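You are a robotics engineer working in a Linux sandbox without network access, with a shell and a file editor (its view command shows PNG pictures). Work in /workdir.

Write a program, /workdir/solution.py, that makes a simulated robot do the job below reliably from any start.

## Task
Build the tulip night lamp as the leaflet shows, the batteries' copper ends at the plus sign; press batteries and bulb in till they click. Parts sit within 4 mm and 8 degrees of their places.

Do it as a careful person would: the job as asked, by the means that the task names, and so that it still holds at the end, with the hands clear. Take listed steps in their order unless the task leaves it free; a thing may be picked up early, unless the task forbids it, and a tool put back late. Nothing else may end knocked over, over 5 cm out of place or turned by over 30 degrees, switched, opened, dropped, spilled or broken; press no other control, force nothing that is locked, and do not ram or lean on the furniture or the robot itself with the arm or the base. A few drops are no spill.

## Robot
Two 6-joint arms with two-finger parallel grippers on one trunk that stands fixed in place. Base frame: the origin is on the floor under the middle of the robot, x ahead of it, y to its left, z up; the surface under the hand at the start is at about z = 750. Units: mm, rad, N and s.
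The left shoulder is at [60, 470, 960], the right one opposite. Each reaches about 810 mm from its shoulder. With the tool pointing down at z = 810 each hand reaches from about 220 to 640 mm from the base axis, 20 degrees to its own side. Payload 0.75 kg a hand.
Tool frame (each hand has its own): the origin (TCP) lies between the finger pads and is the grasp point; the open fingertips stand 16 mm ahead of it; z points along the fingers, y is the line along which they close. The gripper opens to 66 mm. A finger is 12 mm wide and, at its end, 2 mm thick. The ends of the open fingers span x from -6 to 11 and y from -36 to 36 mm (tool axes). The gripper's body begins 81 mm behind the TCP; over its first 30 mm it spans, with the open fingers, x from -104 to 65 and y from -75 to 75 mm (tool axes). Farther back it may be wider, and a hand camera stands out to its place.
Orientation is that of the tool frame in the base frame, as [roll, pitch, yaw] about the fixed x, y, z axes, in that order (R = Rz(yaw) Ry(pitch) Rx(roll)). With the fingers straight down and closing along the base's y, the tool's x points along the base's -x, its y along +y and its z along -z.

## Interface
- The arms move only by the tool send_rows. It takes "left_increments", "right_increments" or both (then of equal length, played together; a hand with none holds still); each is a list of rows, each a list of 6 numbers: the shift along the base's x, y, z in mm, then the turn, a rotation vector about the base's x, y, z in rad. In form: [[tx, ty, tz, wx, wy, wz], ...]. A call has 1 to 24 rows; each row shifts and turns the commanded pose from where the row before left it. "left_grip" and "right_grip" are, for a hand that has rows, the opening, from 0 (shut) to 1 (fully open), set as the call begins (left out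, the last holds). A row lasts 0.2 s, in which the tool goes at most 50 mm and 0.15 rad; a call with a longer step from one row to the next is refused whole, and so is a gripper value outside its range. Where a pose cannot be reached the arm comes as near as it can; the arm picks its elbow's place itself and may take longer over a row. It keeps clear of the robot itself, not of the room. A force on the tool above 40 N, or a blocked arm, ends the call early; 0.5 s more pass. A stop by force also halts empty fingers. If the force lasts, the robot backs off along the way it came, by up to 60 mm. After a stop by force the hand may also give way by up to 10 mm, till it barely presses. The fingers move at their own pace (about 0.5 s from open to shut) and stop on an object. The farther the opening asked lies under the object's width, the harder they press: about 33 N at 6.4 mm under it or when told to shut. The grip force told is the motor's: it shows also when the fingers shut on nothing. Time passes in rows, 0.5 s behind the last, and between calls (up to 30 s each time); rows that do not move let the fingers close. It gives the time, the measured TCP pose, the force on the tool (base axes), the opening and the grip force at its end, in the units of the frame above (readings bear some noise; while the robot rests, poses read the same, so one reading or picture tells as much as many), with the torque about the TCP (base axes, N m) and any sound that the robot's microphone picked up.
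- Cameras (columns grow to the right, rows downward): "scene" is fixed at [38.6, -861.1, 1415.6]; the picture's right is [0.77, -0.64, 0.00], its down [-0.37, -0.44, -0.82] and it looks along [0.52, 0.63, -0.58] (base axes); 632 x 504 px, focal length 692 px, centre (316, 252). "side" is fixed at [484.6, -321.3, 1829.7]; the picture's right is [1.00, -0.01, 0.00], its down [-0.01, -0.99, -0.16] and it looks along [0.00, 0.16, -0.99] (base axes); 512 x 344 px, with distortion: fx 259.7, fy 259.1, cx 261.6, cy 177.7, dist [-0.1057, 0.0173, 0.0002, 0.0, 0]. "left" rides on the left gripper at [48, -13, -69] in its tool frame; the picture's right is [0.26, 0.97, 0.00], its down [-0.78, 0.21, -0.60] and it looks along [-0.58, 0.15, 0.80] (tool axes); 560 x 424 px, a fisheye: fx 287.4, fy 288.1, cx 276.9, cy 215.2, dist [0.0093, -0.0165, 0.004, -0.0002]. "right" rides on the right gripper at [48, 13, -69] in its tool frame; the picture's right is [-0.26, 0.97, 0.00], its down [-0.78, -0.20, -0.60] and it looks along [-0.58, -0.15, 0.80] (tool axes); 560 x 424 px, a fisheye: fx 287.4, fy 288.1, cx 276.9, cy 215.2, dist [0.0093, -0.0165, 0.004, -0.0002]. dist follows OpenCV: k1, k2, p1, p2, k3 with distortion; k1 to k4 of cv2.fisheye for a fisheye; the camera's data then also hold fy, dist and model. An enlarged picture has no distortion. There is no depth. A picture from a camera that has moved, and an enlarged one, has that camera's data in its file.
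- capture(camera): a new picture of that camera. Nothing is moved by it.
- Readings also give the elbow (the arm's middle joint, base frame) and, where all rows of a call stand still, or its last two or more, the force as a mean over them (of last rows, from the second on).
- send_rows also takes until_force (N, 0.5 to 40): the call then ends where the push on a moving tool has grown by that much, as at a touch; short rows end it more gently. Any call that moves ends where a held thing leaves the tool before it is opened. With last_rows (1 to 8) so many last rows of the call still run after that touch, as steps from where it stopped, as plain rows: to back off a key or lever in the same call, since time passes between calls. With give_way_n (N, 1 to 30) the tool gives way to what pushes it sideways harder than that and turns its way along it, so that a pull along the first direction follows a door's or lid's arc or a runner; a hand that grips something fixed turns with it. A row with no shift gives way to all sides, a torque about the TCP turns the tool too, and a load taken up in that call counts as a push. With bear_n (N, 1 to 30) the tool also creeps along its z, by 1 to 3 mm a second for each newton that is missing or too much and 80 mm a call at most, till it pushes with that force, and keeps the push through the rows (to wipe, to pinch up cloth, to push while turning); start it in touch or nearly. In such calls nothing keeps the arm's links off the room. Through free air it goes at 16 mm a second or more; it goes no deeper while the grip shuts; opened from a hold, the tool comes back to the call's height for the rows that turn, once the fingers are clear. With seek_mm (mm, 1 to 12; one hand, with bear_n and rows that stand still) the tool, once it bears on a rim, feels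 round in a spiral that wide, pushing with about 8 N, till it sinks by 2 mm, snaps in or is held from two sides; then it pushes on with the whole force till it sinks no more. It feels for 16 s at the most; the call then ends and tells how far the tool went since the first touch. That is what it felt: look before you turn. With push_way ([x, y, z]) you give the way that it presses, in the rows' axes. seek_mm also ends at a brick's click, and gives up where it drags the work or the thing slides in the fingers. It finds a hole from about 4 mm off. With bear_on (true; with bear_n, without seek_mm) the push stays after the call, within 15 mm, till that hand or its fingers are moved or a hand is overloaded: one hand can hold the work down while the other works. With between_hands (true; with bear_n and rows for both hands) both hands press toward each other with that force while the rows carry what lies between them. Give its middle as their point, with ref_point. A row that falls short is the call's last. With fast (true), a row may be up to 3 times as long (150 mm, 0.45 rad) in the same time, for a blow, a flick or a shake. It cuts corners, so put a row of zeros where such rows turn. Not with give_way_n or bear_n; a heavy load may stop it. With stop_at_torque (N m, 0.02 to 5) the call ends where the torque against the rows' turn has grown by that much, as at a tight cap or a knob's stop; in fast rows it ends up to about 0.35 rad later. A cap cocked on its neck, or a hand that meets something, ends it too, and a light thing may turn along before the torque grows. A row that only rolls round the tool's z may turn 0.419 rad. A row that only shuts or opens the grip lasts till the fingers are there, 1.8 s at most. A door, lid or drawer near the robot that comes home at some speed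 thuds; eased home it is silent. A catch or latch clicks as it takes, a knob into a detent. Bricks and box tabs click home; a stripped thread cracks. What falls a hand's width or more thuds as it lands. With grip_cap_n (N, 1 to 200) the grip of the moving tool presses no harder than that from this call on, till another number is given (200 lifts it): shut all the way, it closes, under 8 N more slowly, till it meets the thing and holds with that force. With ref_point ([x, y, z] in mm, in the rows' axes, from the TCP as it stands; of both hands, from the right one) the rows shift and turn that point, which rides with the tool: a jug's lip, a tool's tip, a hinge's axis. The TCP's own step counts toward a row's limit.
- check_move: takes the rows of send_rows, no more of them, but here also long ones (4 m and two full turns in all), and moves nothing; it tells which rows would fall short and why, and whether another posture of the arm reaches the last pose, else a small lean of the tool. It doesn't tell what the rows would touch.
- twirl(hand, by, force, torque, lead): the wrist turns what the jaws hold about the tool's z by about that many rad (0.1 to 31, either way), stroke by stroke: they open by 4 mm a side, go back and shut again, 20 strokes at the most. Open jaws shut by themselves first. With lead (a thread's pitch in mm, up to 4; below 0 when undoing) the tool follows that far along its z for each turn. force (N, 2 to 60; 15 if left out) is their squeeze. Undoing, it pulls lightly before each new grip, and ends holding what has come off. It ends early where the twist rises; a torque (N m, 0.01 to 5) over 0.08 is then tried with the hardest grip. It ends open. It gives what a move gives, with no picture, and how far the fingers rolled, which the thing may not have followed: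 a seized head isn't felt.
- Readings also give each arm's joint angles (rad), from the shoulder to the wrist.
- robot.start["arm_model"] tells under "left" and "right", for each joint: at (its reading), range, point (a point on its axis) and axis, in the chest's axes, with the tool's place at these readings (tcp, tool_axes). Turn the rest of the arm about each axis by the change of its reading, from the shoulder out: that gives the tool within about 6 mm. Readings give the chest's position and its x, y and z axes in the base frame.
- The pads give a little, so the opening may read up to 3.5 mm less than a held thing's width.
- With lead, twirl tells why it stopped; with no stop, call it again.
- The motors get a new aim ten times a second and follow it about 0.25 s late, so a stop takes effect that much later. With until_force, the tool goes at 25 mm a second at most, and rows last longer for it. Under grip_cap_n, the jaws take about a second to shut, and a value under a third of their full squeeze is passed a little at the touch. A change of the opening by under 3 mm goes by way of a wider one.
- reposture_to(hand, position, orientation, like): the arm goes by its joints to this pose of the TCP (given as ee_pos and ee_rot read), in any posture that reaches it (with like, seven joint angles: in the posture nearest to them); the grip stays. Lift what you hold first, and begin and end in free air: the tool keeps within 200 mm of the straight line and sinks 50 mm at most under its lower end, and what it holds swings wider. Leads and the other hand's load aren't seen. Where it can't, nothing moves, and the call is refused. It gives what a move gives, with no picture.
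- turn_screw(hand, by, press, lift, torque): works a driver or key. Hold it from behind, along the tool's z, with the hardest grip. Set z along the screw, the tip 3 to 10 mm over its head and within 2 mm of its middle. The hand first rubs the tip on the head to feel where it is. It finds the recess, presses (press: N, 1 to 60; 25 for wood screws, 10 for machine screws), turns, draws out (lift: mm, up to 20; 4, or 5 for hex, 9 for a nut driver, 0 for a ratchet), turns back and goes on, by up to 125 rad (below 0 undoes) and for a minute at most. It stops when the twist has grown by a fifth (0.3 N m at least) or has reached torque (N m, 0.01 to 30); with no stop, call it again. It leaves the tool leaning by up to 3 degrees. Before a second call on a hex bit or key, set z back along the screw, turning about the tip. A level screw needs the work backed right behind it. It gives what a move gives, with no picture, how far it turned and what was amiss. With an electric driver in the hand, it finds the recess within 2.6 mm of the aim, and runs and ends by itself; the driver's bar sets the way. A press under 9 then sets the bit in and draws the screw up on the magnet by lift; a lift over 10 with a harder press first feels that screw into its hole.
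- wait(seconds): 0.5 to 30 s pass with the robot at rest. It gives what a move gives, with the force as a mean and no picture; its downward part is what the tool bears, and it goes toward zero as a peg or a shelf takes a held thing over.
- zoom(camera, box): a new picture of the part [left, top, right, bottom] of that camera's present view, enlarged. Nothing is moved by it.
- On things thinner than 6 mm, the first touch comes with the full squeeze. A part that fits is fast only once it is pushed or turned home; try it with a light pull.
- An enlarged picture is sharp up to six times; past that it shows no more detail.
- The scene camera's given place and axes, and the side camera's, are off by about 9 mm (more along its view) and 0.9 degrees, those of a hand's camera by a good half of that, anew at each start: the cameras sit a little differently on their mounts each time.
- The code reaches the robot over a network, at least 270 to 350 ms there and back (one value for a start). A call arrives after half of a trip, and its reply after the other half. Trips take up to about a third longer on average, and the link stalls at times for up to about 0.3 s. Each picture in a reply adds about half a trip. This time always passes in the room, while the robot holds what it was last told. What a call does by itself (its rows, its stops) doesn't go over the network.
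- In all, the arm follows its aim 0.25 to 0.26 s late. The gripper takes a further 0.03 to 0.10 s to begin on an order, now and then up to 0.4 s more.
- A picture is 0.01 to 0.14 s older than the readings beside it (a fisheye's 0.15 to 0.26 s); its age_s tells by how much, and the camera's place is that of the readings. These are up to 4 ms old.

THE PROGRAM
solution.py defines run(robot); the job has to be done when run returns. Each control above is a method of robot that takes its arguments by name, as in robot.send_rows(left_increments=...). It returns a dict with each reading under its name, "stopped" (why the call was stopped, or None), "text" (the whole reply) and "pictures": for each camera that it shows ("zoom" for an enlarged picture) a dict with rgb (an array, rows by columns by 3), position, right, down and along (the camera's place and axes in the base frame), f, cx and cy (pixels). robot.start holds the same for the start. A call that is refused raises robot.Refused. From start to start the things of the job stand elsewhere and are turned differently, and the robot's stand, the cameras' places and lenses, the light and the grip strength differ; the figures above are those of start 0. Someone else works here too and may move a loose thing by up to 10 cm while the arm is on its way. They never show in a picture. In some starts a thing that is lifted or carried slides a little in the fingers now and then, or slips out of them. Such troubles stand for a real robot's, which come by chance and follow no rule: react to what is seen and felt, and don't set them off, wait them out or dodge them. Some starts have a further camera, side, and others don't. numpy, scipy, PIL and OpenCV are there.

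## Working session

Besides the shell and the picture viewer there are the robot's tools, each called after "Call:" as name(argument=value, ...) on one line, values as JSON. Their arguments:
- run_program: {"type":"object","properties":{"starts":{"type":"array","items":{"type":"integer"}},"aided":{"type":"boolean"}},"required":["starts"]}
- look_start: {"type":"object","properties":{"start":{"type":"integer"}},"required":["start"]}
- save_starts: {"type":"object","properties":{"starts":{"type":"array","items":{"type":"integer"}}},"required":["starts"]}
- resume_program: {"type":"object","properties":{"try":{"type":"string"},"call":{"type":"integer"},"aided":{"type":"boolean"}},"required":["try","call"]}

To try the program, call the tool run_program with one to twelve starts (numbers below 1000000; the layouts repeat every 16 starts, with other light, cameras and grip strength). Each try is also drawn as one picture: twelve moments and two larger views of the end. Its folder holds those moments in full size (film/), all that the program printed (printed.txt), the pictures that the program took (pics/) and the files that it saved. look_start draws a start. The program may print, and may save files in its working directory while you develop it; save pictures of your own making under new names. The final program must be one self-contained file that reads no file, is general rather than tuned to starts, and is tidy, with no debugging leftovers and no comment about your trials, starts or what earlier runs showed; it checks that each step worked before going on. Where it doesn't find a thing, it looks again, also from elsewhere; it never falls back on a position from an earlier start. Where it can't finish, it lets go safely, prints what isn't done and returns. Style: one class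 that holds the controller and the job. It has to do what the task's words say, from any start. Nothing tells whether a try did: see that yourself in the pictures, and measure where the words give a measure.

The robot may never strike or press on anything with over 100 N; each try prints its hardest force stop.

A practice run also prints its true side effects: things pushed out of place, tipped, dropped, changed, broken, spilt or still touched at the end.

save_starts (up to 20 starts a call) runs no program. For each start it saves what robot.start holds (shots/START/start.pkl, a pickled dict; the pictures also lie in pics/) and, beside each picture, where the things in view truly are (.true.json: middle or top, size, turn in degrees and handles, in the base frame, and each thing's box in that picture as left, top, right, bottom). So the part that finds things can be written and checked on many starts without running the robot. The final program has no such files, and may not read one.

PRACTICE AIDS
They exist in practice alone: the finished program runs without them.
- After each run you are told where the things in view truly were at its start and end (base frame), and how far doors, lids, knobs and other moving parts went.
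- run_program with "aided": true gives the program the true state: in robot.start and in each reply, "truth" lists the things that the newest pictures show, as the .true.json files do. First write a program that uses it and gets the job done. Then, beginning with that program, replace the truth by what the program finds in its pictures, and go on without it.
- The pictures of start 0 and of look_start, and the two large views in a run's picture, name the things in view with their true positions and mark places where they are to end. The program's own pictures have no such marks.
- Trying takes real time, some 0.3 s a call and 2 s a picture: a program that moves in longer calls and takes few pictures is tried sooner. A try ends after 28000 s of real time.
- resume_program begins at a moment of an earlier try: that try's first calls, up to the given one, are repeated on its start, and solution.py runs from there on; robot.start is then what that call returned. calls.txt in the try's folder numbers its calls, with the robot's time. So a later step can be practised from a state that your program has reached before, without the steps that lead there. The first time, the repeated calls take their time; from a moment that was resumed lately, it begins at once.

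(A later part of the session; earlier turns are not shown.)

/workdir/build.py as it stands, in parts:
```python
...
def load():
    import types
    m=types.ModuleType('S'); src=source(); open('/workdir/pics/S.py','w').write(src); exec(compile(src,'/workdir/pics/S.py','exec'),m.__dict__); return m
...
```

```bash
cd /workdir && sed -n '/^\[115 /,/^\[128 /p;/^\[150 /,/^\[165 /p' runs/024_start53/log.txt | cut -c1-160; echo; sed -n '/^\[205 /,/^\[209 /p' runs/024_start51/log.txt | cut -c1-160; echo; sed -n '/^\[322 /,/^\[331 /p' runs/024_start59/log.txt | cut -c1-160; echo; sed -n '/^\[499 /,/^\[510 /p' runs/023_start37/log.txt | cut -c1-160; sed -n '/^\[445 /,/^\[454 /p' runs/023_start46/log.txt | cut -c1-160; grep -n "^ *1[23][0-9]" runs/024_start53/calls.txt | head -8 | cut -c1-250
```

```text
[115 306s]     mv r [ -10.2  -16.5  -44.5    9.   -30.6 -118.1] -> [ 290.6 -286.5  798.9] F [1.  0.4 2.5] gap 38.9 g0.1
[116 306s] fit track ring 0.94 moved [-0.1  0.4  0.3 -0.   0.  -0. ] vs [-1.3 -3.5  2.4]
[117 309s]     mv r [ 1.9 -1.5 -5.8  3.2  2.3 -1.2] -> [ 292.3 -288.5  792.3] F [2.  1.1 3.1] gap 38.9 g0.1
[118 311s]     mv r [-1.6  1.2 -5.5  0.   0.   0. ] -> [ 290.5 -287.1  787.1] F [1.5 0.3 2.1] gap 38.9 g0.1
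[119 312s]     mv r [-0.5  0.1 -9.5  0.   0.   0. ] -> [ 290.1 -285.9  777.4] F [1.2 0.1 2.5] gap 38.9 g0.1
[120 313s]     mv r [-0.1 -1.1 -9.2  0.   0.   0. ] -> [ 289.1 -286.4  768.6] F [0.7 0.7 2.5] gap 38.9 g0.1
[121 316s]   ! right stopped in row 5 (right hand): the held thing left the tool; the commanded pose is now the None F [0.2 0.3 1. ]
[121 316s]     mv r [0. 0. 0. 0. 0. 0.] -> [ 288.1 -287.   767.3] F [0.2 0.3 1. ] gap 25.4 g4.4
[122 319s]     mv r [0. 0. 0. 0. 0. 0.] -> [ 288.2 -287.6  767.3] F [-0.7 -1.  -0.7] gap 24.2 g4.6
[123 322s]     mv r [ 3.1  1.8 49.6  0.4 -0.7  0.1] -> [ 288.2 -288.8  810. ] F [-0.7 -0.5 -4.6] gap 24.3 g0.1
[124 322s] fit slid ring 0.29 moved [  2.5 -14.2   4.7 -19.   11.6   1.2] vs [  5.9 -11.5  51.1]
[125 330s]     mv r [0. 0. 0. 0. 0. 0.] -> [ 290.1 -287.8  812.3] F [-0.7 -1.  -3. ] gap 0.0 g25.4
[125 330s] lost ring [ 288.2 -290.9  750.1]
[126 332s]     mv r [0. 0. 0. 0. 0. 0.] -> [ 290.6 -287.5  812.8] F [ 2.2  0.9 -1.8] gap 24.0 g0.0
[127 334s]     mv r [0. 0. 0. 0. 0. 0.] -> [ 290.8 -287.2  812.9] F [ 0.6 -0.1 -2.5] gap 39.0 g0.0
[128 336s]     mv r [-0.4 -0.5 40.2 -0.  -0.  -0. ] -> [ 288.9 -290.   849.2] F [-0.1 -1.2 -4.3] gap 39.0 g0.0
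[150 397s] fit track ring 0.94 moved [ 0.3  0.4  0.   0.2 -0.1 -0.1] vs [-0.  -3.1  2.1]
[151 400s]     mv r [ 1.4 -2.5 -5.5  2.9 -3.5 -1.3] -> [ 283.2 -291.9  792.9] F [0.6 1.  2.8] gap 38.9 g0.1
[152 402s]     mv r [-0.8 -0.3 -8.6  0.   0.   0. ] -> [ 282.3 -292.4  784.5] F [1.3 1.6 3. ] gap 38.9 g0.2
[153 404s]     mv r [-0.   0.2 -8.3  0.   0.   0. ] -> [ 282.1 -291.7  775.8] F [1.6 0.4 2.5] gap 38.9 g0.0
[154 405s]     mv r [ 0.2 -0.5 -7.9  0.   0.   0. ] -> [ 281.6 -292.1  767.4] F [1.4 1.4 3.3] gap 38.9 g0.1
[155 407s]   ! right stopped in row 6 (right hand): the held thing left the tool; the commanded pose is now the None F [0.9 0.6 0.2]
[155 407s]     mv r [0. 0. 0. 0. 0. 0.] -> [ 280.9 -291.8  766.4] F [0.9 0.6 0.2] gap 25.4 g4.4
[156 410s]     mv r [0. 0. 0. 0. 0. 0.] -> [ 281.  -292.2  766.4] F [ 1.3 -0.6  1.9] gap 25.8 g6.3
[157 412s]     mv r [ 3.   1.9 49.4  0.4 -0.7 -0. ] -> [ 280.8 -294.4  808.5] F [-0.5 -1.5 -4.2] gap 24.2 g0.0
[158 412s] fit slid ring 0.65 moved [  3.8   6.7 -18.8  29.2  -7.9   2.3] vs [ 3.7  1.3 21.8]
[158 412s] picked True
[159 422s]     mv r [ 171.9 -282.9  154.2  -19.1  -26.9   97.5] -> [ 410.8 -417.9  985.6] F [-5.5 -1.2 -1.7] gap 24.2 g0.0
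[160 426s]     mv r [ 171.9 -282.9  154.2  -19.1  -26.9   97.5] -> [ 452.9 -573.4  972.5] F [ 1.9 -0.2  2.8] gap 24.2 g0.1
[161 426s] fit track dome 0.95 moved [-0.   0.4 -0.4  0.   0.1 -0. ] vs [-4.7 -4.6 -1.3]
[161 426s] fit held ring 0.00 moved [0. 0. 0. 0. 0. 0.] vs [ 183.7 -275.3  187.4]
[162 434s]     mv r [0. 0. 0. 0. 0. 0.] -> [ 452.3 -572.8  969.6] F [-3.1  0.8 -0.9] gap 0.2 g0.1
[162 434s] lost ring [ 463.2 -571.9  898.6]
[163 436s]     mv r [0. 0. 0. 0. 0. 0.] -> [ 452.6 -572.3  969.2] F [-1.7 -0.6  0.9] gap 24.2 g0.0
[164 438s]     mv r [ 1.1 -1.6 30.  -0.9 -1.6  0.1] -> [ 452.1 -574.3  985.1] F [ 0.1  0.1 -4.1] gap 24.2 g0.1
[164 438s] placed False
[164 438s] #### variant B
[166 441s] fit find ring 0.00 moved [-18.6  16.    0.9   0.    0.    0. ] vs [ 166.8 -264.   150.7]
[168 441s] fit detect ring 0.33 moved [ 6.   6.1 -5.3 -0.6  0.6 -0.2] vs [  87.  -464.6   -0. ]
[169 441s] fit detect ring 0.57 moved [-17.4  -6.6  11.2   1.    1.1  89.8] vs [  83.8 -599.8   16.3]
[171 453s] fit find ring 0.00 moved [-18.6  15.8  -2.5   0.    0.    0. ] vs [ 166.7 -264.2  147.3]
[173 453s] fit detect ring 0.29 moved [ 7.1  7.5 -3.2 -0.6  0.  -0.8] vs [  83.1 -452.5    2.1]
[174 453s] fit detect ring 0.39 moved [ 26.8  -9.7  22.4  -0.1   0.1 -84.8] vs [  82.8 -580.2   27.6]
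[177 462s] fit detect ring 0.87 moved [  1.8   0.7  -3.2  -0.4  -0.1 -12.8] vs [-0.9 -2.7  2.1]
[179 470s] fit find ring 0.90 moved [ 0.4 -0.8  0.5  0.3  0.4  0.2] vs [-0.4 -3.6  2.6]
[181 478s] fit track ring 0.89 moved [-0.1 -0.2 -0.7  0.1 -0.3 -0.2] vs [-0.6 -3.8  1.9]
[181 478s] plan ring [ 279.5 -295.9  750.6] right cost 0.1 final lean -0 gap 39
[182 483s]     mv r [-22.8  -6.7 -46.5   2.3 -28.3 -77.5] -> [ 282.7 -288.4  798.2] F [1.  0.8 2.4] gap 38.7 g0.1
[183 483s] fit track ring 0.92 moved [ 0.1  0.3  0.2 -0.   0.  -0.1] vs [-0.5 -3.5  2.1]
[184 486s]     mv r [ 0.5 -3.2 -5.5  1.3  3.  -1.3] -> [ 282.7 -291.8  793.4] F [2.  1.1 2.4] gap 38.7 g0.0
[185 487s]     mv r [-1.1  0.8 -6.9  0.   0.   0. ] -> [ 281.6 -290.7  785.9] F [1.  0.9 2.7] gap 38.7 g0.0
[186 489s]     mv r [-0.9  0.  -9.1  0.   0.   0. ] -> [ 281.  -290.7  776.9] F [1.9 1.1 1.9] gap 38.7 g0.0
[187 490s]     mv r [-0.3  0.  -9.1  0.   0.   0. ] -> [ 280.6 -290.   767.8] F [1.2 0.9 3.1] gap 38.7 g0.0
[188 493s]     mv r [0. 0. 0. 0. 0. 0.] -> [ 280.  -289.9  767. ] F [0.3 1.2 3.4] gap 22.8 g4.7
[189 496s]     mv r [ 6.   5.1 53.6  1.  -1.2  0. ] -> [ 279.1 -291.7  810.6] F [-1.2 -1.2 -4.6] gap 22.7 g3.9
[190 496s] fit held ring 0.91 moved [-0.2 -0.1 -0.3  0.9  0.1  1.8] vs [-0.5 -3.5  0.4]
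[190 496s] picked True
[191 502s]     mv r [ 188.9 -286.8  131.7   -6.8    7.5  -77.9] -> [ 451.1 -480.8  970.9] F [-6.1  0.  -2.4] gap 22.7 g4.1
[192 505s]     mv r [ 188.9 -286.8  131.7   -6.8    7.5  -77.9] -> [ 469.2 -575.9  952.3] F [ 1.  -0.2  2.4] gap 22.7 g3.5
[193 505s] fit track dome 0.84 moved [ 0.7 -0.3  0.2  0.  -0.1 -0. ] vs [-4.  -4.9 -1.1]
[193 505s] fit held ring 0.88 moved [ 0.1 -0.   0.1  0.2 -0.4  0. ] vs [-3.9 -5.7  0.8]
[194 508s]     mv r [2.9 2.6 4.2 2.9 0.4 0.9] -> [ 471.9 -573.9  955.7] F [ 1.  -0.8  1.5] gap 22.7 g4.1
[195 509s]     mv r [ 0.3  1.1 -5.2  0.   0.   0. ] -> [ 472.  -572.6  950.7] F [0.1 0.5 2.7] gap 22.7 g4.0
[196 509s] fit track dome 0.84 moved [ 0.1 -0.   0.4  0.1 -0.1 -0. ] vs [-4.1 -5.  -0.7]
[196 509s] fit held ring 0.81 moved [ 0. -0. -0. -0.  0.  0.] vs [-4.1 -6.4  1.3]
[197 513s]     mv r [ 0.   0.1 -8.4  0.   0.   0. ] -> [ 472.2 -572.4  942.4] F [ 1.7 -0.9  3.2] gap 22.7 g3.6
[198 514s]     mv r [-0.1 -0.  -5.5  0.   0.   0. ] -> [ 472.3 -572.1  937.3] F [ 1.8 -0.6  3.6] gap 22.7 g3.9
[199 516s]   ! right stopped in row 2 (right hand): the held thing left the tool; the commanded pose is now the thud F [ 1.7 -0.3  0.4]
[199 516s]     mv r [-0.3 -0.4 -5.6  0.   0.   0. ] -> [ 472.8 -572.1  932.5] F [ 1.7 -0.3  0.4] gap 22.6 g0.1
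[199 516s] lost ring [ 463.4 -571.6  898.2]
[199 516s] sunk 18.42
[199 516s] seated None 18.44 0.26 False
[200 518s]     mv r [ 0.6 -0.2 41.6 -0.2 -0.9  0.1] -> [ 473.  -572.6  962.7] F [-0.6  0.1 -3.6] gap 22.6 g0.0
[200 518s] placed False
[202 521s] fit find ring 0.00 moved [-18.3  16.3  -0.6   0.    0.   -0. ] vs [ 78.2   5.6 132.7]
[204 521s] fit detect ring 0.28 moved [ 7.   8.  -2.5 -0.7  0.1 -0.9] vs [   3.9 -181.   -13.2]
[205 521s] fit detect ring 0.38 moved [ -6.5  -1.3 -14.5   0.9  -0.1  -1.9] vs [ -72.2 -190.5  -25.4]
[206 521s] fit detect ring 0.41 moved [-25.  -23.6   3.1   0.1  -0.1 112.4] vs [-108.3 -318.2   -7.7]
[208 534s] fit find ring 0.00 moved [-18.6  15.9  -1.9   0.    0.   -0. ] vs [ 78.    5.2 131.4]
[210 534s] fit detect ring 0.33 moved [ -0.4  -2.2 -15.6   1.8   1.2  -1.9] vs [ -75.9 -192.2  -26.5]
[211 534s] fit detect ring 0.26 moved [ 6.6  3.9 -7.5 -0.4  0.4 -0.8] vs [  -1.4 -185.8  -18.2]
[212 534s] fit detect ring 0.35 moved [-11.8 -11.9  13.4   1.1   1.8  79.5] vs [ -87.  -317.5    2.5]
[215 547s] fit detect ring 0.33 moved [ -1.  -12.4  -2.7   1.2  -0.4 111.3] vs [  0.8  -7.1 -13.5]
[216 547s] fit detect ring 0.33 moved [  -7.1   -9.4  -12.7    1.2    1.8 -108.9] vs [ -77.4 -214.4  -23.4]
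[217 547s] fit detect ring 0.36 moved [ -0.8  -1.1   0.5   0.1  -0.3 109.1] vs [-149.  -203.4  -10.3]
[220 557s] fit detect ring 0.26 moved [ -1.7 -14.8 -13.8   0.1   1.2 107.3] vs [  0.2  -8.5 -24.6]
[221 557s] fit detect ring 0.43 moved [  -3.4   -8.8   -7.5    0.8    1.2 -112. ] vs [ -71.1 -204.9  -18.2]
[222 557s] fit detect ring 0.41 moved [-17.6   0.2   3.6   2.   -0.3 107.1] vs [-105.5 -196.3   -7.2]
[225 568s] fit detect ring 0.35 moved [   1.8  -12.3   -0.7   -0.7    2.6 -160.5] vs [ -2.8  -8.8 -11.3]
[228 574s] fit detect ring 0.37 moved [  -1.6   -4.8   11.6   -0.5    1.4 -162.7] vs [-6.1 -0.9  1. ]
[245 606s] fit detect ring 0.38 moved [ -2.2 -15.4  -3.3   0.   -1.  113.2] vs [  1.9  -8.2 -14. ]
[246 606s] fit detect ring 0.31 moved [  -6.7   -1.2    1.2   -0.1    2.2 -109.2] vs [ -81.8 -201.9   -9.5]
[247 606s] fit detect ring 0.35 moved [ 8.1  1.5 -8.1 -0.1  0.9  5. ] vs [-146.9 -203.2  -18.8]
[250 617s] fit detect ring 0.27 moved [  13.8  -14.5    1.1   -1.5    0.1 -130.9] vs [ 7.2 -9.1 -9.6]
[251 617s] fit detect ring 0.40 moved [  -7.4  -13.   -10.7    2.2    1.1 -111.5] vs [ -67.8 -186.9  -21.5]
[252 617s] fit detect ring 0.33 moved [-9.1  6.9  0.2  0.2 -0.2 -1.6] vs [-152.3 -171.2  -10.5]
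[255 628s] fit detect ring 0.43 moved [   1.    -9.4    6.2   -4.3    2.4 -158.5] vs [-3.4 -7.1 -4.4]
[258 634s] fit detect ring 0.46 moved [ -2.4  -4.3  12.8   0.2  -0.2 113.2] vs [-0.7 -3.   2.1]
[275 667s] fit detect ring 0.27 moved [  15.   -17.9  -13.    -2.2    1.9 -131. ] vs [ 11.   -7.4 -23.6]
[276 667s] fit detect ring 0.27 moved [  0.2  -7.6  -9.9  -2.2  -0.8 107.3] vs [-145.7 -226.2  -20.6]
[277 667s] fit detect ring 0.31 moved [ 17.3   1.7   4.8   0.5   0.  -91.7] vs [ -80.9 -218.5   -6. ]
[280 678s] fit detect ring 0.30 moved [  14.9  -17.4   -9.7   -2.     4.1 -129.5] vs [  8.4  -8.  -20.1]
[281 678s] fit detect ring 0.43 moved [  3.4   0.4 -10.1   0.2   0.3  -2.5] vs [-132.2 -210.7  -20.9]
[282 678s] fit detect ring 0.29 moved [  -6.2   -7.    -6.3    0.6    1.7 -111.1] vs [ -63.8 -213.9  -17. ]
[285 692s] fit detect ring 0.39 moved [ -3.   -3.1  13.8  -0.5   1.7 116.9] vs [-1.4 -2.1  3. ]
[288 698s] fit detect ring 0.29 moved [ -4.   -9.5   3.3   0.3   2.7 103.4] vs [-1.8 -8.  -7.7]
Traceback (most recent call last):
  File "solution.py", line 1860, in build
    ring.seat=dome.T@pose(p=Z*143); s.find(ring)
                                    ~~~~~~^^^^^^
  File "solution.py", line 1825, in find
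    return Base.find(s,t)
           ~~~~~~~~~^^^^^
  File "solution.py", line 1379, in find
    result = next(filter(None, (self.detect(view, thing.kind, thing) for view in self.survey(free))), None)
  File "solution.py", line 1379, in <genexpr>
    result = next(filter(None, (self.detect(view, thing.kind, thing) for view in self.survey(free))), None)
                                                                                 ~~~~~~~~~~~^^^^^^
  File "solution.py", line 1829, in survey
    if s.surveys>MAXSURVEY: raise Exception('dev abort')
                            ^^^^^^^^^^^^^^^^^^^^^^^^^^^^
Exception: dev abort
[292 707s] #### variant C
[294 713s] fit find ring 0.00 moved [-17.7  10.   13.7   0.    0.   -0. ] vs [ 78.9  -0.7 147. ]
[297 719s] fit find ring 0.00 moved [-18.6  15.4   4.1   0.    0.   -0. ] vs [ 77.9   4.7 137.4]
[301 723s] fit detect ring 0.31 moved [  16.2  -16.2   -7.9   -0.2    1.9 -130.2] vs [  9.5  -9.5 -18.5]
[302 723s] fit detect ring 0.32 moved [ 12.7 -36.3  -4.1   1.3  -0.4 178.3] vs [-137.6 -235.1  -14.9]
[303 723s] fit detect ring 0.36 moved [  -7.    -1.3    0.     0.9    1.8 -112. ] vs [ -74.7 -206.   -10.6]
[306 736s] fit detect ring 0.35 moved [ -1.8 -14.6 -13.3  -0.1   0.9 106.8] vs [  0.1  -8.5 -24.1]
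[307 736s] fit detect ring 0.49 moved [  -4.7  -16.6  -16.7    1.     2.9 -133.7] vs [ -68.9 -211.5  -27.3]
[308 736s] fit detect ring 0.42 moved [   1.5  -22.8   -9.4    0.7   -0.1 -139.4] vs [ -97.3 -217.   -20.1]
[311 748s] fit detect ring 0.35 moved [   7.9  -22.6  -14.2   -1.4    3.  -157.4] vs [  3.1 -18.5 -24.7]
[314 755s] fit detect ring 0.39 moved [ -3.7  -8.2   8.1   0.4   3.5 112.9] vs [ 0.7 -6.3 -2.9]
[331 788s] fit detect ring 0.35 moved [  15.9  -16.2   -7.    -0.6    1.3 -130.6] vs [  9.2  -9.  -17.7]
[332 788s] fit detect ring 0.38 moved [  -8.6   -1.1    1.8    0.8    2.2 -112.3] vs [ -78.8 -200.4   -8.8]
[333 788s] fit detect ring 0.26 moved [-10.9  12.3   2.3   1.9   1.9  -3.7] vs [-164.  -194.    -8.6]
[336 801s] fit detect ring 0.28 moved [  14.4  -15.7   -5.1   -2.7    0.5 -130.8] vs [  7.9  -9.5 -15.8]
[337 801s] fit detect ring 0.32 moved [  -6.1   -3.9   -2.3   -0.5    2.2 -112.3] vs [ -71.1 -199.4  -12.9]
[338 801s] fit detect ring 0.30 moved [  0.5  -9.2 -10.2   1.6   0.7 106.9] vs [-104.9 -205.   -21. ]
[341 814s] fit detect ring 0.30 moved [ -4.5  -5.4   9.4  -0.    1.6 105.8] vs [-2.5 -4.8 -1.4]
[344 820s] fit detect ring 0.35 moved [   5.4  -14.7    4.3   -1.4   -1.1 -144.9] vs [ 2.1 -9.2 -6.5]
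[361 852s] fit detect ring 0.36 moved [  14.4  -15.2   -3.9   -3.6    1.9 -131.3] vs [  8.1  -8.8 -14.5]
[362 852s] fit detect ring 0.33 moved [  -7.4   -8.9  -11.5    0.4    2.1 -111.8] vs [ -82.5 -214.2  -22.1]
[363 852s] fit detect ring 0.36 moved [ -4.   -8.   -8.6  -0.1  -0.1 111.4] vs [-154.8 -210.6  -19.4]
[366 863s] fit detect ring 0.34 moved [  16.   -13.8  -14.    -4.4    1.9 -126.9] vs [  9.5  -4.4 -24.5]
[369 869s] fit detect ring 0.40 moved [ -1.4 -19.6 -13.3   0.2   1.4 113.1] vs [  2.9 -16.1 -24.1]
[372 876s] fit detect ring 0.37 moved [ -1.6  -0.2  15.9  -2.3   3.9 116.6] vs [-0.1  0.1  5. ]
Traceback (most recent call last):
  File "solution.py", line 1860, in build
    ring.seat=dome.T@pose(p=Z*143); s.find(ring)
                                    ~~~~~~^^^^^^
  File "solution.py", line 1825, in find
    return Base.find(s,t)
           ~~~~~~~~~^^^^^
  File "solution.py", line 1379, in find
    result = next(filter(None, (self.detect(view, thing.kind, thing) for view in self.survey(free))), None)
  File "solution.py", line 1379, in <genexpr>
    result = next(filter(None, (self.detect(view, thing.kind, thing) for view in self.survey(free))), None)
                                                                                 ~~~~~~~~~~~^^^^^^
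  File "solution.py", line 1829, in survey
    if s.surveys>MAXSURVEY: raise Exception('dev abort')
                            ^^^^^^^^^^^^^^^^^^^^^^^^^^^^
Exception: dev abort
[379 893s] #### variant D
[382 900s] fit find ring 0.01 moved [ 2.5  6.6 12.6  0.   0.  -0.2] vs [ 99.1  -4.1 145.9]
[385 904s] fit find ring 0.02 moved [ 7.3  0.4 13.4  0.4  0.  -0.5] vs [103.8 -10.4 146.7]
[389 909s] fit detect ring 0.34 moved [ -0.5 -13.5 -16.2   1.2  -0.9 176.1] vs [ -3.   -5.4 -26.9]
[390 909s] fit detect ring 0.30 moved [-10.3   0.9  -9.3   1.5   0.8  -2.5] vs [-163.5 -206.3  -20.2]
[391 909s] fit detect ring 0.37 moved [  -6.4   -2.4    0.5   -1.1    2.4 -110.9] vs [ -76.3 -205.1  -10. ]
[394 919s] fit detect ring 0.29 moved [ -1.  -15.2 -15.9   0.6   1.3 175.4] vs [ -3.5  -5.7 -26.7]
[395 919s] fit detect ring 0.44 moved [  9.1 -14.7 -15.5   3.2  -0.5 103.5] vs [ -48.7 -211.9  -26.4]
< truncated lines 172-363 >
...02 1377s] fit track deck 0.81 moved [-0.4 -0.3  0.2  0.   0.1  0. ] vs [-0.2 -6.1  1. ]
[602 1377s] fit held tulip 0.87 moved [-0.  -0.4  0.1 -0.3 -0.   0. ] vs [ 0.  -6.2 -1. ]
[602 1377s] seated True 1.96 0.19 False
[603 1380s]     mv r [0. 0. 0. 0. 0. 0.] -> [ 494.8 -210.   881.3] F [-0.8 -0.6  1.5] gap 35.8 g0.0
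[604 1382s]     mv r [ 3.4  1.8 69.   0.7 -1.9  0.3] -> [ 496.5 -210.9  928.1] F [-1.3 -1.  -4.5] gap 35.8 g0.0
[604 1382s] placed True
[605 1382s] fit track deck 0.82 moved [ 0.  -0.2  0.2  0.  -0.  -0. ] vs [-0.1 -6.3  1.2]
[605 1382s] fit track tulip 0.74 moved [-0.6 -0.  -0.6  2.2  3.   0. ] vs [ 1.2 -5.  -0.3]
[605 1382s] checked True 1.1 3.75
[605 1382s] === install tulip
[607 1390s] fit find tulip 0.90 moved [ 0.6  2.7 -0.5  2.   1.8 -0. ] vs [ 4.6 -3.4 -0. ]
[609 1397s] fit track tulip 0.92 moved [-2.2 -2.9 -0.7 -2.2  1.7  0.1] vs [ 4.  -4.2 -0.8]
[609 1397s] plan tulip [353.8  70.5 756.8] right cost 0.0 final lean 25 gap 36
[610 1404s]     mv r [ -42.8   70.2  -32.3   -6.3    9.2 -109.2] -> [363.8  69.6 898.4] F [1.2 3.1 2.3] gap 36.1 g0.1
[611 1404s] fit track tulip 0.90 moved [-0.1  0.1  0.1 -0.   0.  -0. ] vs [ 3.9 -4.1 -0.7]
[611 1404s] fit track board 0.86 moved [ 0.4  0.9 -0.9 -0.3 -0.3  0. ] vs [ 2.3 -2.3 -0.2]
[612 1408s]     mv r [-2.6 -0.5 -9.3  4.7  4.6  0.4] -> [359.9  68.2 886. ] F [0.5 1.  2.1] gap 36.1 g0.0
[613 1410s]     mv r [ 1.5  1.2  3.2  0.3 -0.5  0.2] -> [361.6  69.7 889.5] F [1.  4.3 2.4] gap 36.1 g0.1
[614 1412s]     mv r [-1.6  0.4 -5.6  0.   0.   0. ] -> [359.5  70.4 884.9] F [2.8 2.4 1.5] gap 36.1 g0.1
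[615 1413s]     mv r [-0.2  0.1 -9.9  0.   0.   0. ] -> [359.8  70.4 877. ] F [1.7 2.3 2.4] gap 36.1 g0.1
[616 1415s]     mv r [-0.5  0.  -7.3  0.   0.   0. ] -> [359.4  70.2 869.5] F [1.1 2.4 3. ] gap 36.1 g0.1
[617 1416s]     mv r [-0.1  0.3 -7.2  0.   0.   0. ] -> [359.1  70.7 861.5] F [1.3 1.4 3.1] gap 36.1 g0.0
[618 1418s]     mv r [ 0.2 -0.2 -6.4  0.   0.   0. ] -> [358.9  70.4 855. ] F [1.  0.9 1.1] gap 36.1 g0.0
[619 1421s]     mv r [0. 0. 0. 0. 0. 0.] -> [358.5  70.6 852.3] F [2.3 3.8 3.4] gap 15.0 g9.4
[620 1424s]     mv r [-3.8  4.1 69.8  2.3 -4.3  0.1] -> [353.5  71.5 895.3] F [-0.6 -0.4 -3.5] gap 14.8 g9.7
[621 1424s] fit track board 0.89 moved [ 0.   2.4 -0.5 -0.1  0.2 -0.2] vs [ 2.4  0.2 -0.8]
[622 1424s] fit held tulip 0.92 moved [ 0.5 -0.3  0.5 -0.4 -0.5 -0.3] vs [ 2.8 -4.7 -1.1]
[622 1424s] picked True
[623 1431s]     mv r [ 136.4 -318.8   88.6   -0.7    1.3   -8.5] -> [ 491.1 -248.8 1024.4] F [6.9 2.7 2. ] gap 14.8 g9.4
[624 1433s]     mv r [ 136.4 -318.8   88.6   -0.7    1.3   -8.5] -> [ 487.3 -245.3 1012.2] F [1.5 0.4 2.6] gap 14.8 g9.7
[625 1433s] fit track deck 0.76 moved [-0.1  0.2 -0.2 -0.1  0.1  0.1] vs [-0.2 -6.   1. ]
[625 1433s] fit held tulip 0.91 moved [ 0.1  0.  -0.2 -0.2 -0.1 -0.2] vs [-0.2 -6.5 -1.4]
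[626 1436s]     mv r [  3.4   2.3 -18.7   0.    0.    0. ] -> [ 491.7 -242.9  996.4] F [1.9 0.9 2.8] gap 14.8 g9.6
[627 1437s]     mv r [ -1.7   0.4 -13.7   0.    0.    0. ] -> [ 489.8 -242.3  982.5] F [1.7 0.5 3.1] gap 14.8 g9.5
[628 1439s]     mv r [  0.3  -0.3 -13.6   0.    0.    0. ] -> [ 489.6 -241.9  969.7] F [1.4 0.2 2. ] gap 14.8 g9.9
[629 1441s]     mv r [  0.4  -0.5 -13.9   0.    0.    0. ] -> [ 489.1 -241.2  954.6] F [0.5 0.  2.2] gap 14.8 g9.0
[630 1442s]     mv r [  1.3  -1.6 -13.2   0.    0.    0. ] -> [ 489.7 -242.6  942.2] F [2.1 0.1 1.9] gap 14.8 g10.0
[631 1444s]     mv r [  0.6  -0.3 -14.1   0.    0.    0. ] -> [ 490.6 -242.9  928.1] F [0.9 0.2 2.4] gap 14.8 g9.5
[632 1444s] fit track deck 0.75 moved [ 0.1  0.3  0.2 -0.1  0.  -0. ] vs [-0.1 -5.8  1.3]
[632 1444s] fit held tulip 0.90 moved [ 0.7  0.6 -0.   0.3 -0.5 -0.1] vs [ 0.1 -5.9 -1.5]
[633 1447s]     mv r [ -0.2  -0.  -12.6   0.    0.    0. ] -> [ 490.1 -242.5  915.2] F [1.1 0.9 3.3] gap 14.7 g10.0
[634 1449s]     mv r [-0.7 -1.9  8.2 -0.6 -1.3 -0.9] -> [ 489.7 -245.8  924.6] F [2.7 0.4 2.4] gap 14.7 g9.8
[635 1451s]     mv r [-1.   2.7 -5.5  0.   0.   0. ] -> [ 488.7 -242.4  917.8] F [-0.5  0.1  1.6] gap 14.7 g9.8
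[636 1451s] fit track deck 0.74 moved [-0.  -0.3 -0.3 -0.1  0.  -0. ] vs [-0.1 -6.   1. ]
[636 1451s] fit held tulip 0.90 moved [ 0.8  0.6 -0.   0.3 -0.5 -0.1] vs [-0.6 -5.7 -1.8]
[637 1453s]     mv r [-0.9 -0.1 -9.2  0.   0.   0. ] -> [ 487.9 -242.3  909.9] F [0.9 0.9 2.6] gap 14.7 g10.1
[638 1455s]     mv r [-0.  -0.2 -5.9  0.   0.   0. ] -> [ 487.1 -242.1  902.7] F [1.7 0.  2.3] gap 14.7 g9.7
[639 1456s]     mv r [ 1.  -0.6 -5.6  0.   0.   0. ] -> [ 487.7 -241.8  896.8] F [2.  1.3 2.8] gap 14.7 g9.9
[640 1457s]     mv r [ 0.2 -1.  -5.5  0.   0.   0. ] -> [ 488.6 -243.   892.1] F [-1.2 -0.3  0.4] gap 14.7 g9.4
[641 1458s]     mv r [-0.8  0.2 -5.9  0.   0.   0. ] -> [ 488.1 -242.5  886.6] F [1.8 0.7 2.4] gap 14.7 g9.0
[642 1460s]     mv r [-0.1 -0.6 -3.2  0.   0.   0. ] -> [ 487.5 -243.3  882.2] F [0.1 0.4 1.5] gap 14.7 g9.6
[643 1462s]     mv r [ 0.5  0.5 -2.   0.   0.   0. ] -> [ 487.9 -242.9  880.2] F [1.7 1.4 4.4] gap 14.7 g9.8
[643 1462s] sunk -1.93
[644 1462s] fit track deck 0.80 moved [-0.2 -0.4 -0.2  0.1 -0.1 -0.2] vs [-0.3 -5.4  0.9]
[644 1462s] fit held tulip 0.89 moved [-0.9 -0.9  0.2 -0.6  0.6 -0.1] vs [-1.1 -6.5 -1.2]
[644 1462s] seated True 1.78 0.53 False
[645 1465s]     mv r [0. 0. 0. 0. 0. 0.] -> [ 486.7 -243.8  878. ] F [-3.2 -0.9  0.1] gap 35.7 g0.1
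[646 1467s]     mv r [ 3.9  1.1 68.2  0.6 -1.8  0.1] -> [ 489.1 -245.1  927.9] F [-0.6  0.  -5. ] gap 35.7 g0.0
[646 1467s] placed True
[647 1467s] fit track deck 0.77 moved [-0.2 -0.3  0.1  0.  -0.1 -0. ] vs [-0.5 -5.7  0.9]
[647 1467s] fit track tulip 0.63 moved [-0.7 -1.3 -0.1 -0.2 -0.2 -0. ] vs [ 1.3 -3.6  0.2]
[647 1467s] checked True 1.09 0.27
[647 1467s] === install tulip
[649 1474s] fit find tulip 0.90 moved [-1.9 -1.1 -0.1 -0.3  3.7 -0. ] vs [ 2.7 -5.6  0.3]
[651 1482s] fit track tulip 0.92 moved [-0.1  1.  -0.8  0.1 -0.  -0. ] vs [ 2.5 -4.7 -0.6]
[651 1482s] plan tulip [362.2  -3.9 757. ] right cost 0.1 final lean 25 gap 36
[652 1488s]     mv r [ 43.8 -28.3 -12.7  20.6  21.6  38.4] -> [367.6  -8.8 888. ] F [1.3 1.5 3.1] gap 36.0 g0.1
[653 1488s] fit track tulip 0.92 moved [ 0.1  0.1  0.1 -0.  -0.1  0. ] vs [ 2.5 -4.6 -0.5]
[653 1488s] fit track board 0.76 moved [ 0.   0.2 -0.6  0.5 -0.2  0.4] vs [ 2.4  0.3 -1.4]
[654 1492s]     mv r [ 3.3  2.8  1.2  1.8 -2.7 -0.9] -> [370.5  -5.4 889.2] F [1.4 2.8 2.4] gap 36.0 g0.1
[655 1493s]     mv r [-1.7  0.9 -4.9  0.   0.   0. ] -> [368.8  -4.  885.5] F [1.4 1.4 2.1] gap 36.0 g0.1
[656 1495s]     mv r [-0.7 -0.  -7.5  0.   0.   0. ] -> [368.2  -5.  877.9] F [1.4 0.8 3.3] gap 36.0 g0.1
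[657 1496s]     mv r [-0.1  1.  -7.5  0.   0.   0. ] -> [367.7  -3.7 869.7] F [1.1 1.7 3.2] gap 36.0 g0.1
[658 1498s]     mv r [ 0.4 -0.3 -7.2  0.   0.   0. ] -> [367.5  -3.8 863.2] F [1.  1.6 2.7] gap 36.0 g0.1
[659 1499s]     mv r [ 0.6 -0.2 -7.9  0.   0.   0. ] -> [367.2  -3.3 854.7] F [0.8 1.8 2.9] gap 36.0 g0.0
[660 1503s]     mv r [0. 0. 0. 0. 0. 0.] -> [367.1  -3.4 853.2] F [0.  0.4 4.6] gap 15.2 g9.1
[661 1506s]     mv r [-3.4  4.3 66.4  2.1 -4.6  0.1] -> [362.9  -2.8 897.1] F [ 1.4  3.8 -2.9] gap 14.4 g9.9
[662 1506s] fit track board 0.92 moved [-0.4 -3.1  2.7 -0.1  0.5 -0.1] vs [ 2.1 -2.8  1.3]
[663 1506s] fit held tulip 0.91 moved [ 1.1  0.   0.2 -0.2 -0.8 -0.3] vs [ 3.6 -4.4 -1.4]
[663 1506s] picked True
[664 1513s]     mv r [ 100.8 -221.5   89.7   -1.7    1.3  -60.6] -> [ 465.7 -222.3 1014.6] F [0.5 0.6 2.4] gap 14.4 g9.7
[665 1513s] fit track deck 0.71 moved [ 0.8 -0.4 -0.5 -0.   0.1 -0. ] vs [ 0.3 -6.1  0.5]
[665 1513s] fit held tulip 0.90 moved [-0.2  0.1 -0.  -0.3  0.2 -0.1] vs [ 0.7 -5.5 -0.9]
[666 1517s]     mv r [ -2.7   0.2 -14.    1.4   2.7   1.1] -> [ 462.9 -222.  1001.4] F [ 0.1 -0.5  1.7] gap 14.4 g9.6
[667 1518s]     mv r [-0.6  1.2 -6.4  0.   0.   0. ] -> [ 462.2 -221.1  994.6] F [1.6 0.5 2. ] gap 14.4 g8.9
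[668 1520s]     mv r [ -0.2   1.  -13.2   0.    0.    0. ] -> [ 462.1 -219.8  981.6] F [-0.4 -0.1  1.5] gap 14.4 g9.8
[669 1522s]     mv r [  0.1  -0.1 -13.3   0.    0.    0. ] -> [ 462.1 -219.1  969.1] F [1.3 1.1 3.1] gap 14.4 g9.5
[670 1524s]     mv r [ -0.2  -1.  -13.5   0.    0.    0. ] -> [ 462.  -219.7  954.7] F [2.1 1.  2.3] gap 14.4 g9.3
[671 1526s]     mv r [ -0.1  -0.3 -13.1   0.    0.    0. ] -> [ 461.2 -219.8  941.1] F [-0.8 -0.4  2.4] gap 14.4 g10.1
[672 1527s]     mv r [  0.8  -0.2 -12.6   0.    0.    0. ] -> [ 461.9 -220.4  928.5] F [1.5 0.6 2.9] gap 14.4 g9.6
[673 1527s] fit track deck 0.79 moved [ 0.1  0.2  0.  -0.   0.   0. ] vs [ 0.3 -5.9  0.5]
[673 1527s] fit held tulip 0.90 moved [ 0.1 -0.1  0.1 -0.2 -0.1 -0.1] vs [ 0.6 -5.6 -1. ]
[674 1530s]     mv r [  1.3   0.7 -13.    0.    0.    0. ] -> [ 463.8 -219.2  916.3] F [1.9 1.1 2.7] gap 14.4 g9.8
[675 1530s] fit track deck 0.76 moved [0.1 0.8 0.6 0.  0.1 0.1] vs [ 0.4 -5.   1.1]
[675 1530s] fit held tulip 0.90 moved [ 1.  -0.2  0.  -0.2 -0.6 -0.1] vs [ 1.7 -5.1 -0.2]
[676 1533s]     mv r [-0.9 -0.2 -6.4  0.   0.   0. ] -> [ 462.5 -219.3  908.3] F [-0.3  0.6  1.9] gap 14.4 g9.6
[677 1534s]     mv r [ 0.7  0.1 -5.4  0.   0.   0. ] -> [ 463.5 -219.3  904.2] F [0.8 1.  2.6] gap 14.4 g9.7
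[678 1536s]     mv r [-0.5  0.3 -5.8  0.   0.   0. ] -> [ 463.5 -218.4  898.3] F [1.2 0.9 2.5] gap 14.4 g9.9
[679 1537s]     mv r [-0.5 -0.9 -5.7  0.   0.   0. ] -> [ 462.5 -220.1  891.9] F [-1.  -1.3  1.1] gap 14.4 g9.3
[680 1539s]     mv r [ 0.6  1.1 -5.4  0.   0.   0. ] -> [ 462.5 -219.   885.5] F [0.7 0.6 1.4] gap 14.4 g9.7
[681 1541s]     mv r [ 0.8 -0.1 -4.4  0.   0.   0. ] -> [ 463.4 -219.   881.5] F [-1.1 -0.4  0.2] gap 14.4 g9.2
[681 1541s] sunk -1.59
[682 1541s] fit track deck 0.79 moved [ 0.5 -0.3 -0.1  0.   0.  -0.1] vs [ 0.9 -5.3  0.9]
[682 1541s] fit held tulip 0.89 moved [-0.7  0.1  0.2  0.1  0.4 -0.1] vs [-0.7 -4.8 -0.8]
[682 1541s] seated True 1.75 1.15 False
[683 1544s]     mv r [0. 0. 0. 0. 0. 0.] -> [ 462.8 -219.   881.1] F [-2.6 -1.7  0.3] gap 35.6 g0.0
[684 1546s]     mv r [ 2.6  2.8 67.8  1.3 -1.3 -0.1] -> [ 463.5 -219.4  930.3] F [-1.7 -0.5 -4.1] gap 35.6 g0.0
[684 1546s] placed True
[685 1546s] fit track deck 0.82 moved [-0.3  0.3  0.2 -0.  -0.1  0. ] vs [-0.4 -5.1  1.1]
[685 1546s] fit track tulip 0.76 moved [ 1.1  0.1 -2.1  0.8  0.4 -0. ] vs [-2.2 -5.  -1.6]
[685 1546s] checked True 2.65 0.91
[686 1551s] end cpu 428.62089861

[205 506s]     mv r [ 2.9  1.9 56.1  0.6 -0.9 -0. ] -> [462.  -61.  806.7] F [ 0.4  0.2 -3.4] gap 22.6 g4.2
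[206 506s] fit held ring 0.93 moved [-0.5 -1.4  0.8  0.5 -0.1  3.1] vs [ 2.6 -1.2  2.2]
[206 506s] picked True
[207 513s]     mv r [  75.6 -269.   125.1  -36.3    3.4  177.6] -> [ 517.1 -174.4  995.8] F [-2.6 -1.4 -2.6] gap 22.6 g4.3
[208 516s]   ! right stopped in row 13 (right hand): the held thing left the tool; the commanded pose is now th thud, thud F [8.7 4.1 3.4]
[208 516s]     mv r [  75.6 -269.   125.1  -36.3    3.4  177.6] -> [ 539.1 -267.2 1006.6] F [8.7 4.1 3.4] gap 22.6 g0.0
[208 516s] lost ring [ 540.3 -267.   751.4]
[209 518s]     mv r [0. 0. 0. 0. 0. 0.] -> [ 538.6 -266.7 1006.4] F [7.1 2.3 2.8] gap 22.6 g0.0

[322 768s]     mv r [-2.5  1.1 -6.9  0.   0.   0. ] -> [311.9   1.1 797.9] F [2.4 1.6 2.1] gap 39.4 g0.0
[323 769s]     mv r [-0.6 -0.1 -9.   0.   0.   0. ] -> [310.8   0.5 789.1] F [1.  2.1 1.9] gap 39.4 g0.0
[324 770s]     mv r [ 0.5  0.5 -9.3  0.   0.   0. ] -> [310.5   0.6 778.1] F [0.5 0.  1.9] gap 39.4 g0.0
[325 773s]   ! right stopped in row 6 (right hand): the held thing left the tool; the commanded pose is now the None F [ 0.2 -0.6  0.5]
[325 773s]     mv r [0. 0. 0. 0. 0. 0.] -> [310.6   0.  777.4] F [ 0.2 -0.6  0.5] gap 23.8 g4.0
[326 775s]     mv r [0. 0. 0. 0. 0. 0.] -> [310.    0.4 777.6] F [-0.5  1.3 -0.1] gap 23.0 g5.4
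[327 778s]     mv r [ 1.   3.2 55.2  1.  -0.3  0. ] -> [309.2  -1.1 815.5] F [-1.4 -0.5 -3.2] gap 22.5 g0.1
[328 778s] fit slid ring 0.31 moved [ -6.  -12.   -3.6   7.7 -19.    0.5] vs [-14.3 -13.2  35. ]
[329 786s]     mv r [0. 0. 0. 0. 0. 0.] -> [310.5   0.4 819.8] F [ 1.9  3.  -2.6] gap 0.0 g8.0
[329 786s] lost ring [308.6   0.4 750.9]
[330 788s]     mv r [0. 0. 0. 0. 0. 0.] -> [310.6   1.  820.3] F [ 3.1  5.9 -2.5] gap 23.0 g0.1
[331 790s]     mv r [0. 0. 0. 0. 0. 0.] -> [310.5   0.6 821.1] F [ 0.8  0.5 -3.2] gap 39.1 g0.1

[499 1131s]     mv r [-8.1 -0.6 -9.4  5.5 -1.3 -1.5] -> [ 292.2 -288.8  792.2] F [1.2 1.2 2.9] gap 39.1
[500 1133s]     mv r [-0.5  1.8 -8.4  0.   0.   0. ] -> [ 290.3 -286.4  783.5] F [1.2 0.5 2. ] gap 39.1
[501 1135s]     mv r [ 5.  -2.2  9.4 -0.6 -0.6  0.2] -> [ 296.4 -288.2  792.2] F [2.  1.2 2.2] gap 39.1
[502 1137s]     mv r [-3.8  1.  -5.4  0.   0.   0. ] -> [ 293.4 -286.8  787.8] F [1.5 0.9 2. ] gap 39.1
[503 1138s]     mv r [-1.8 -0.1 -4.   0.   0.   0. ] -> [ 291.5 -287.3  783.9] F [1.4 0.9 2. ] gap 39.1
[504 1139s]     mv r [ 0.1  0.4 -8.1  0.   0.   0. ] -> [ 290.4 -286.6  775.8] F [1.8 1.2 2. ] gap 39.1
[505 1141s]     mv r [ 1.2 -0.3 -8.   0.   0.   0. ] -> [ 289.2 -287.1  766.5] F [-1.4 -1.1  2.5] gap 39.1
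[506 1143s]   ! right stopped in row 5 (right hand): the held thing left the tool; the commanded pose is now the None F [-2.  -0.5 -0.6]
[506 1143s]     mv r [0. 0. 0. 0. 0. 0.] -> [ 290.6 -287.6  766.7] F [-2.  -0.5 -0.6] gap 34.1
[507 1146s]     mv r [0. 0. 0. 0. 0. 0.] -> [ 291.2 -288.1  766.6] F [2.8 2.5 2.6] gap 27.7
[508 1148s]     mv r [ 2.3  2.8 49.7  0.7 -0.5 -0. ] -> [ 289.3 -290.   809.6] F [-0.2 -2.1 -3.7] gap 24.6
[509 1148s] fit slid ring 0.51 moved [ -3.    1.7 -18.7  23.7 -16.6   1.3] vs [-4.9 -5.  22.6]
[509 1148s] picked True
[510 1157s]     mv r [172.5  71.3 173.6 -33.3 -22.  105.5] -> [ 408.3 -261.2 1004. ] F [-4.3 -4.3 -1.3] gap 24.6
[445 982s] fit track ring 0.84 moved [-0.3 -1.  -0.8  0.  -0.1  0.1] vs [-5.3 -0.6  2. ]
[446 986s]     mv r [-10.1  -1.5  -3.8   1.9   3.9  -2.3] -> [318.4 -36.8 796.8] F [0.4 1.5 2.1] gap 39.2
[447 987s]     mv r [-1.1 -0.6 -8.   0.   0.   0. ] -> [317.4 -37.  789. ] F [0.8 0.9 2.6] gap 39.2
[448 989s]     mv r [-0.7 -0.4 -9.1  0.   0.   0. ] -> [316.3 -38.2 779.1] F [ 0.6 -0.3  3.2] gap 39.2
[449 990s]     mv r [ 0.4  0.8 -8.2  0.   0.   0. ] -> [315.6 -39.3 769.5] F [-0.8 -4.3  2.2] gap 39.2
[450 993s]   ! right stopped in row 6 (right hand): the held thing left the tool; the commanded pose is now the None F [-0.2  0.6 -0.2]
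[450 993s]     mv r [0. 0. 0. 0. 0. 0.] -> [315.7 -38.  769.6] F [-0.2  0.6 -0.2] gap 28.3
[451 995s]     mv r [0. 0. 0. 0. 0. 0.] -> [315.6 -38.3 769.7] F [ 0.9 -0.2 -0.1] gap 27.5
[452 997s]     mv r [ 0.6  3.2 54.1  1.  -0.2 -0.1] -> [314.4 -39.4 808.8] F [ 0.5  0.1 -3.4] gap 24.7
[453 997s] fit slid ring 0.35 moved [-11.4   3.4 -11.7 -12.9 -24.7  -1.7] vs [-16.5   7.1  26. ]
[454 1004s]     mv r [0. 0. 0. 0. 0. 0.] -> [314.7 -38.2 811.7] F [ 2.1  4.  -2.3] gap 0.0
120:120 313.4 s send_rows
121:121 315.9 s send_rows
122:122 319.2 s send_rows
123:123 321.5 s send_rows
124:124 321.8 s zoom
125:125 329.7 s send_rows
126:126 331.9 s send_rows
127:127 333.8 s send_rows
```

```bash
cd /workdir && cat > q1.py <<'E'
import pickle,glob,sys,numpy as np
for f in sorted(glob.glob('runs/02[1-4]*/views.pkl')):
    V=pickle.load(open(f,'rb')); last={}; o=[]
    for v in V:
        for t in v['truth']:
            if 'ring' in t['name'] and t['centre'][2]<790 and not v['held']:
                key=(round(t['tilt']/10)*10)
                if last.get('k')!=key: o.append((v['n'],round(t['tilt']),round(t['centre'][2],1)))
                last['k']=key
    if len(o)>1: print(f[5:16],o)
E
python3 q1.py; grep -c thud runs/02[1-4]*/log.txt | grep -v ":0"; grep -h -B3 "thud" runs/02[1-3]*/log.txt | grep -v "fit" | cut -c1-140 | head -50
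```

```text
022_start26 [(3, 0, 757.0), (100, 12, 760.0), (193, 17, 782.0), (200, 10, 760.0), (210, 19, 785.0), (217, 10, 760.0), (328, 0, 765.0)]
024_start49 [(3, 0, 757.0), (132, 90, 773.0)]
024_start53 [(3, 0, 757.0), (202, 90, 773.0)]
024_start60 [(3, 0, 757.0), (135, 172, 768.0), (307, 180, 757.0)]
024_start61 [(3, 0, 757.0), (459, 90, 766.0)]
runs/022_start19/log.txt:2
runs/023_start33/log.txt:1
runs/023_start45/log.txt:1
runs/024_start49/log.txt:1
runs/024_start51/log.txt:2
runs/024_start52/log.txt:1
runs/024_start53/log.txt:1
runs/024_start59/log.txt:2
runs/024_start60/log.txt:2
runs/024_start61/log.txt:1
runs/024_start63/log.txt:2
[303 630s]     mv r [-0.6 -0.3 -5.6  0.   0.   0. ] -> [ 540.2 -329.5  927.9] F [ 2.6 -0.9  3. ] gap 25.3
[304 631s]     mv r [ 0.3 -1.  -5.9  0.   0.   0. ] -> [ 540.4 -329.6  920.7] F [2.4 0.  3.1] gap 25.2
[305 633s]     mv r [ 0.2 -0.9 -5.4  0.   0.   0. ] -> [ 540.8 -329.5  915.2] F [1.1 0.1 2.1] gap 24.9
[306 634s]   ! right None thud F [3.4 0.1 6. ]
--
[432 938s]     mv r [ 249.4  107.6 -143.5    6.6   -1.7  102.4] -> [ 537.  -329.3  945.8] F [1.6 0.5 2. ] gap 24.1
[434 941s]     mv r [ 0.8  0.4 70.6  0.6 -1.9  0.1] -> [ 537.9 -328.1  995.5] F [-1.6 -0.7 -4.5] gap 24.1
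[435 948s]   ! right None thud F [4.6 1.7 1.8]
--
[316 740s]     mv r [  91.1 -198.1    1.5   -4.6   -3.   -57.1] -> [485.6 -54.4 970.5] F [ 4.5  3.5 15.3] gap 14.8
[318 746s]   ! right None thud F [1.6 1.4 2. ]
--
[479 1080s]     mv r [ 0.6 -0.5 -2.5  0.   0.   0. ] -> [ 438.5 -127.   963.5] F [-2.1 -1.7 -0.6] gap 39.6
[480 1082s]     mv r [ 0.2 -0.2 -0.8  0.   0.   0. ] -> [ 438.5 -127.   963.2] F [-1.3 -1.5  0.2] gap 39.6
[481 1085s]     mv r [0. 0. 0. 0. 0. 0.] -> [ 438.3 -127.2  962.6] F [-1.  -0.6  2.5] gap 26.0
[482 1087s]   ! right stopped in row 6 (right hand): the held thing left the tool; the commanded pose is now the thud F [1.3 1.4 3. ]
```

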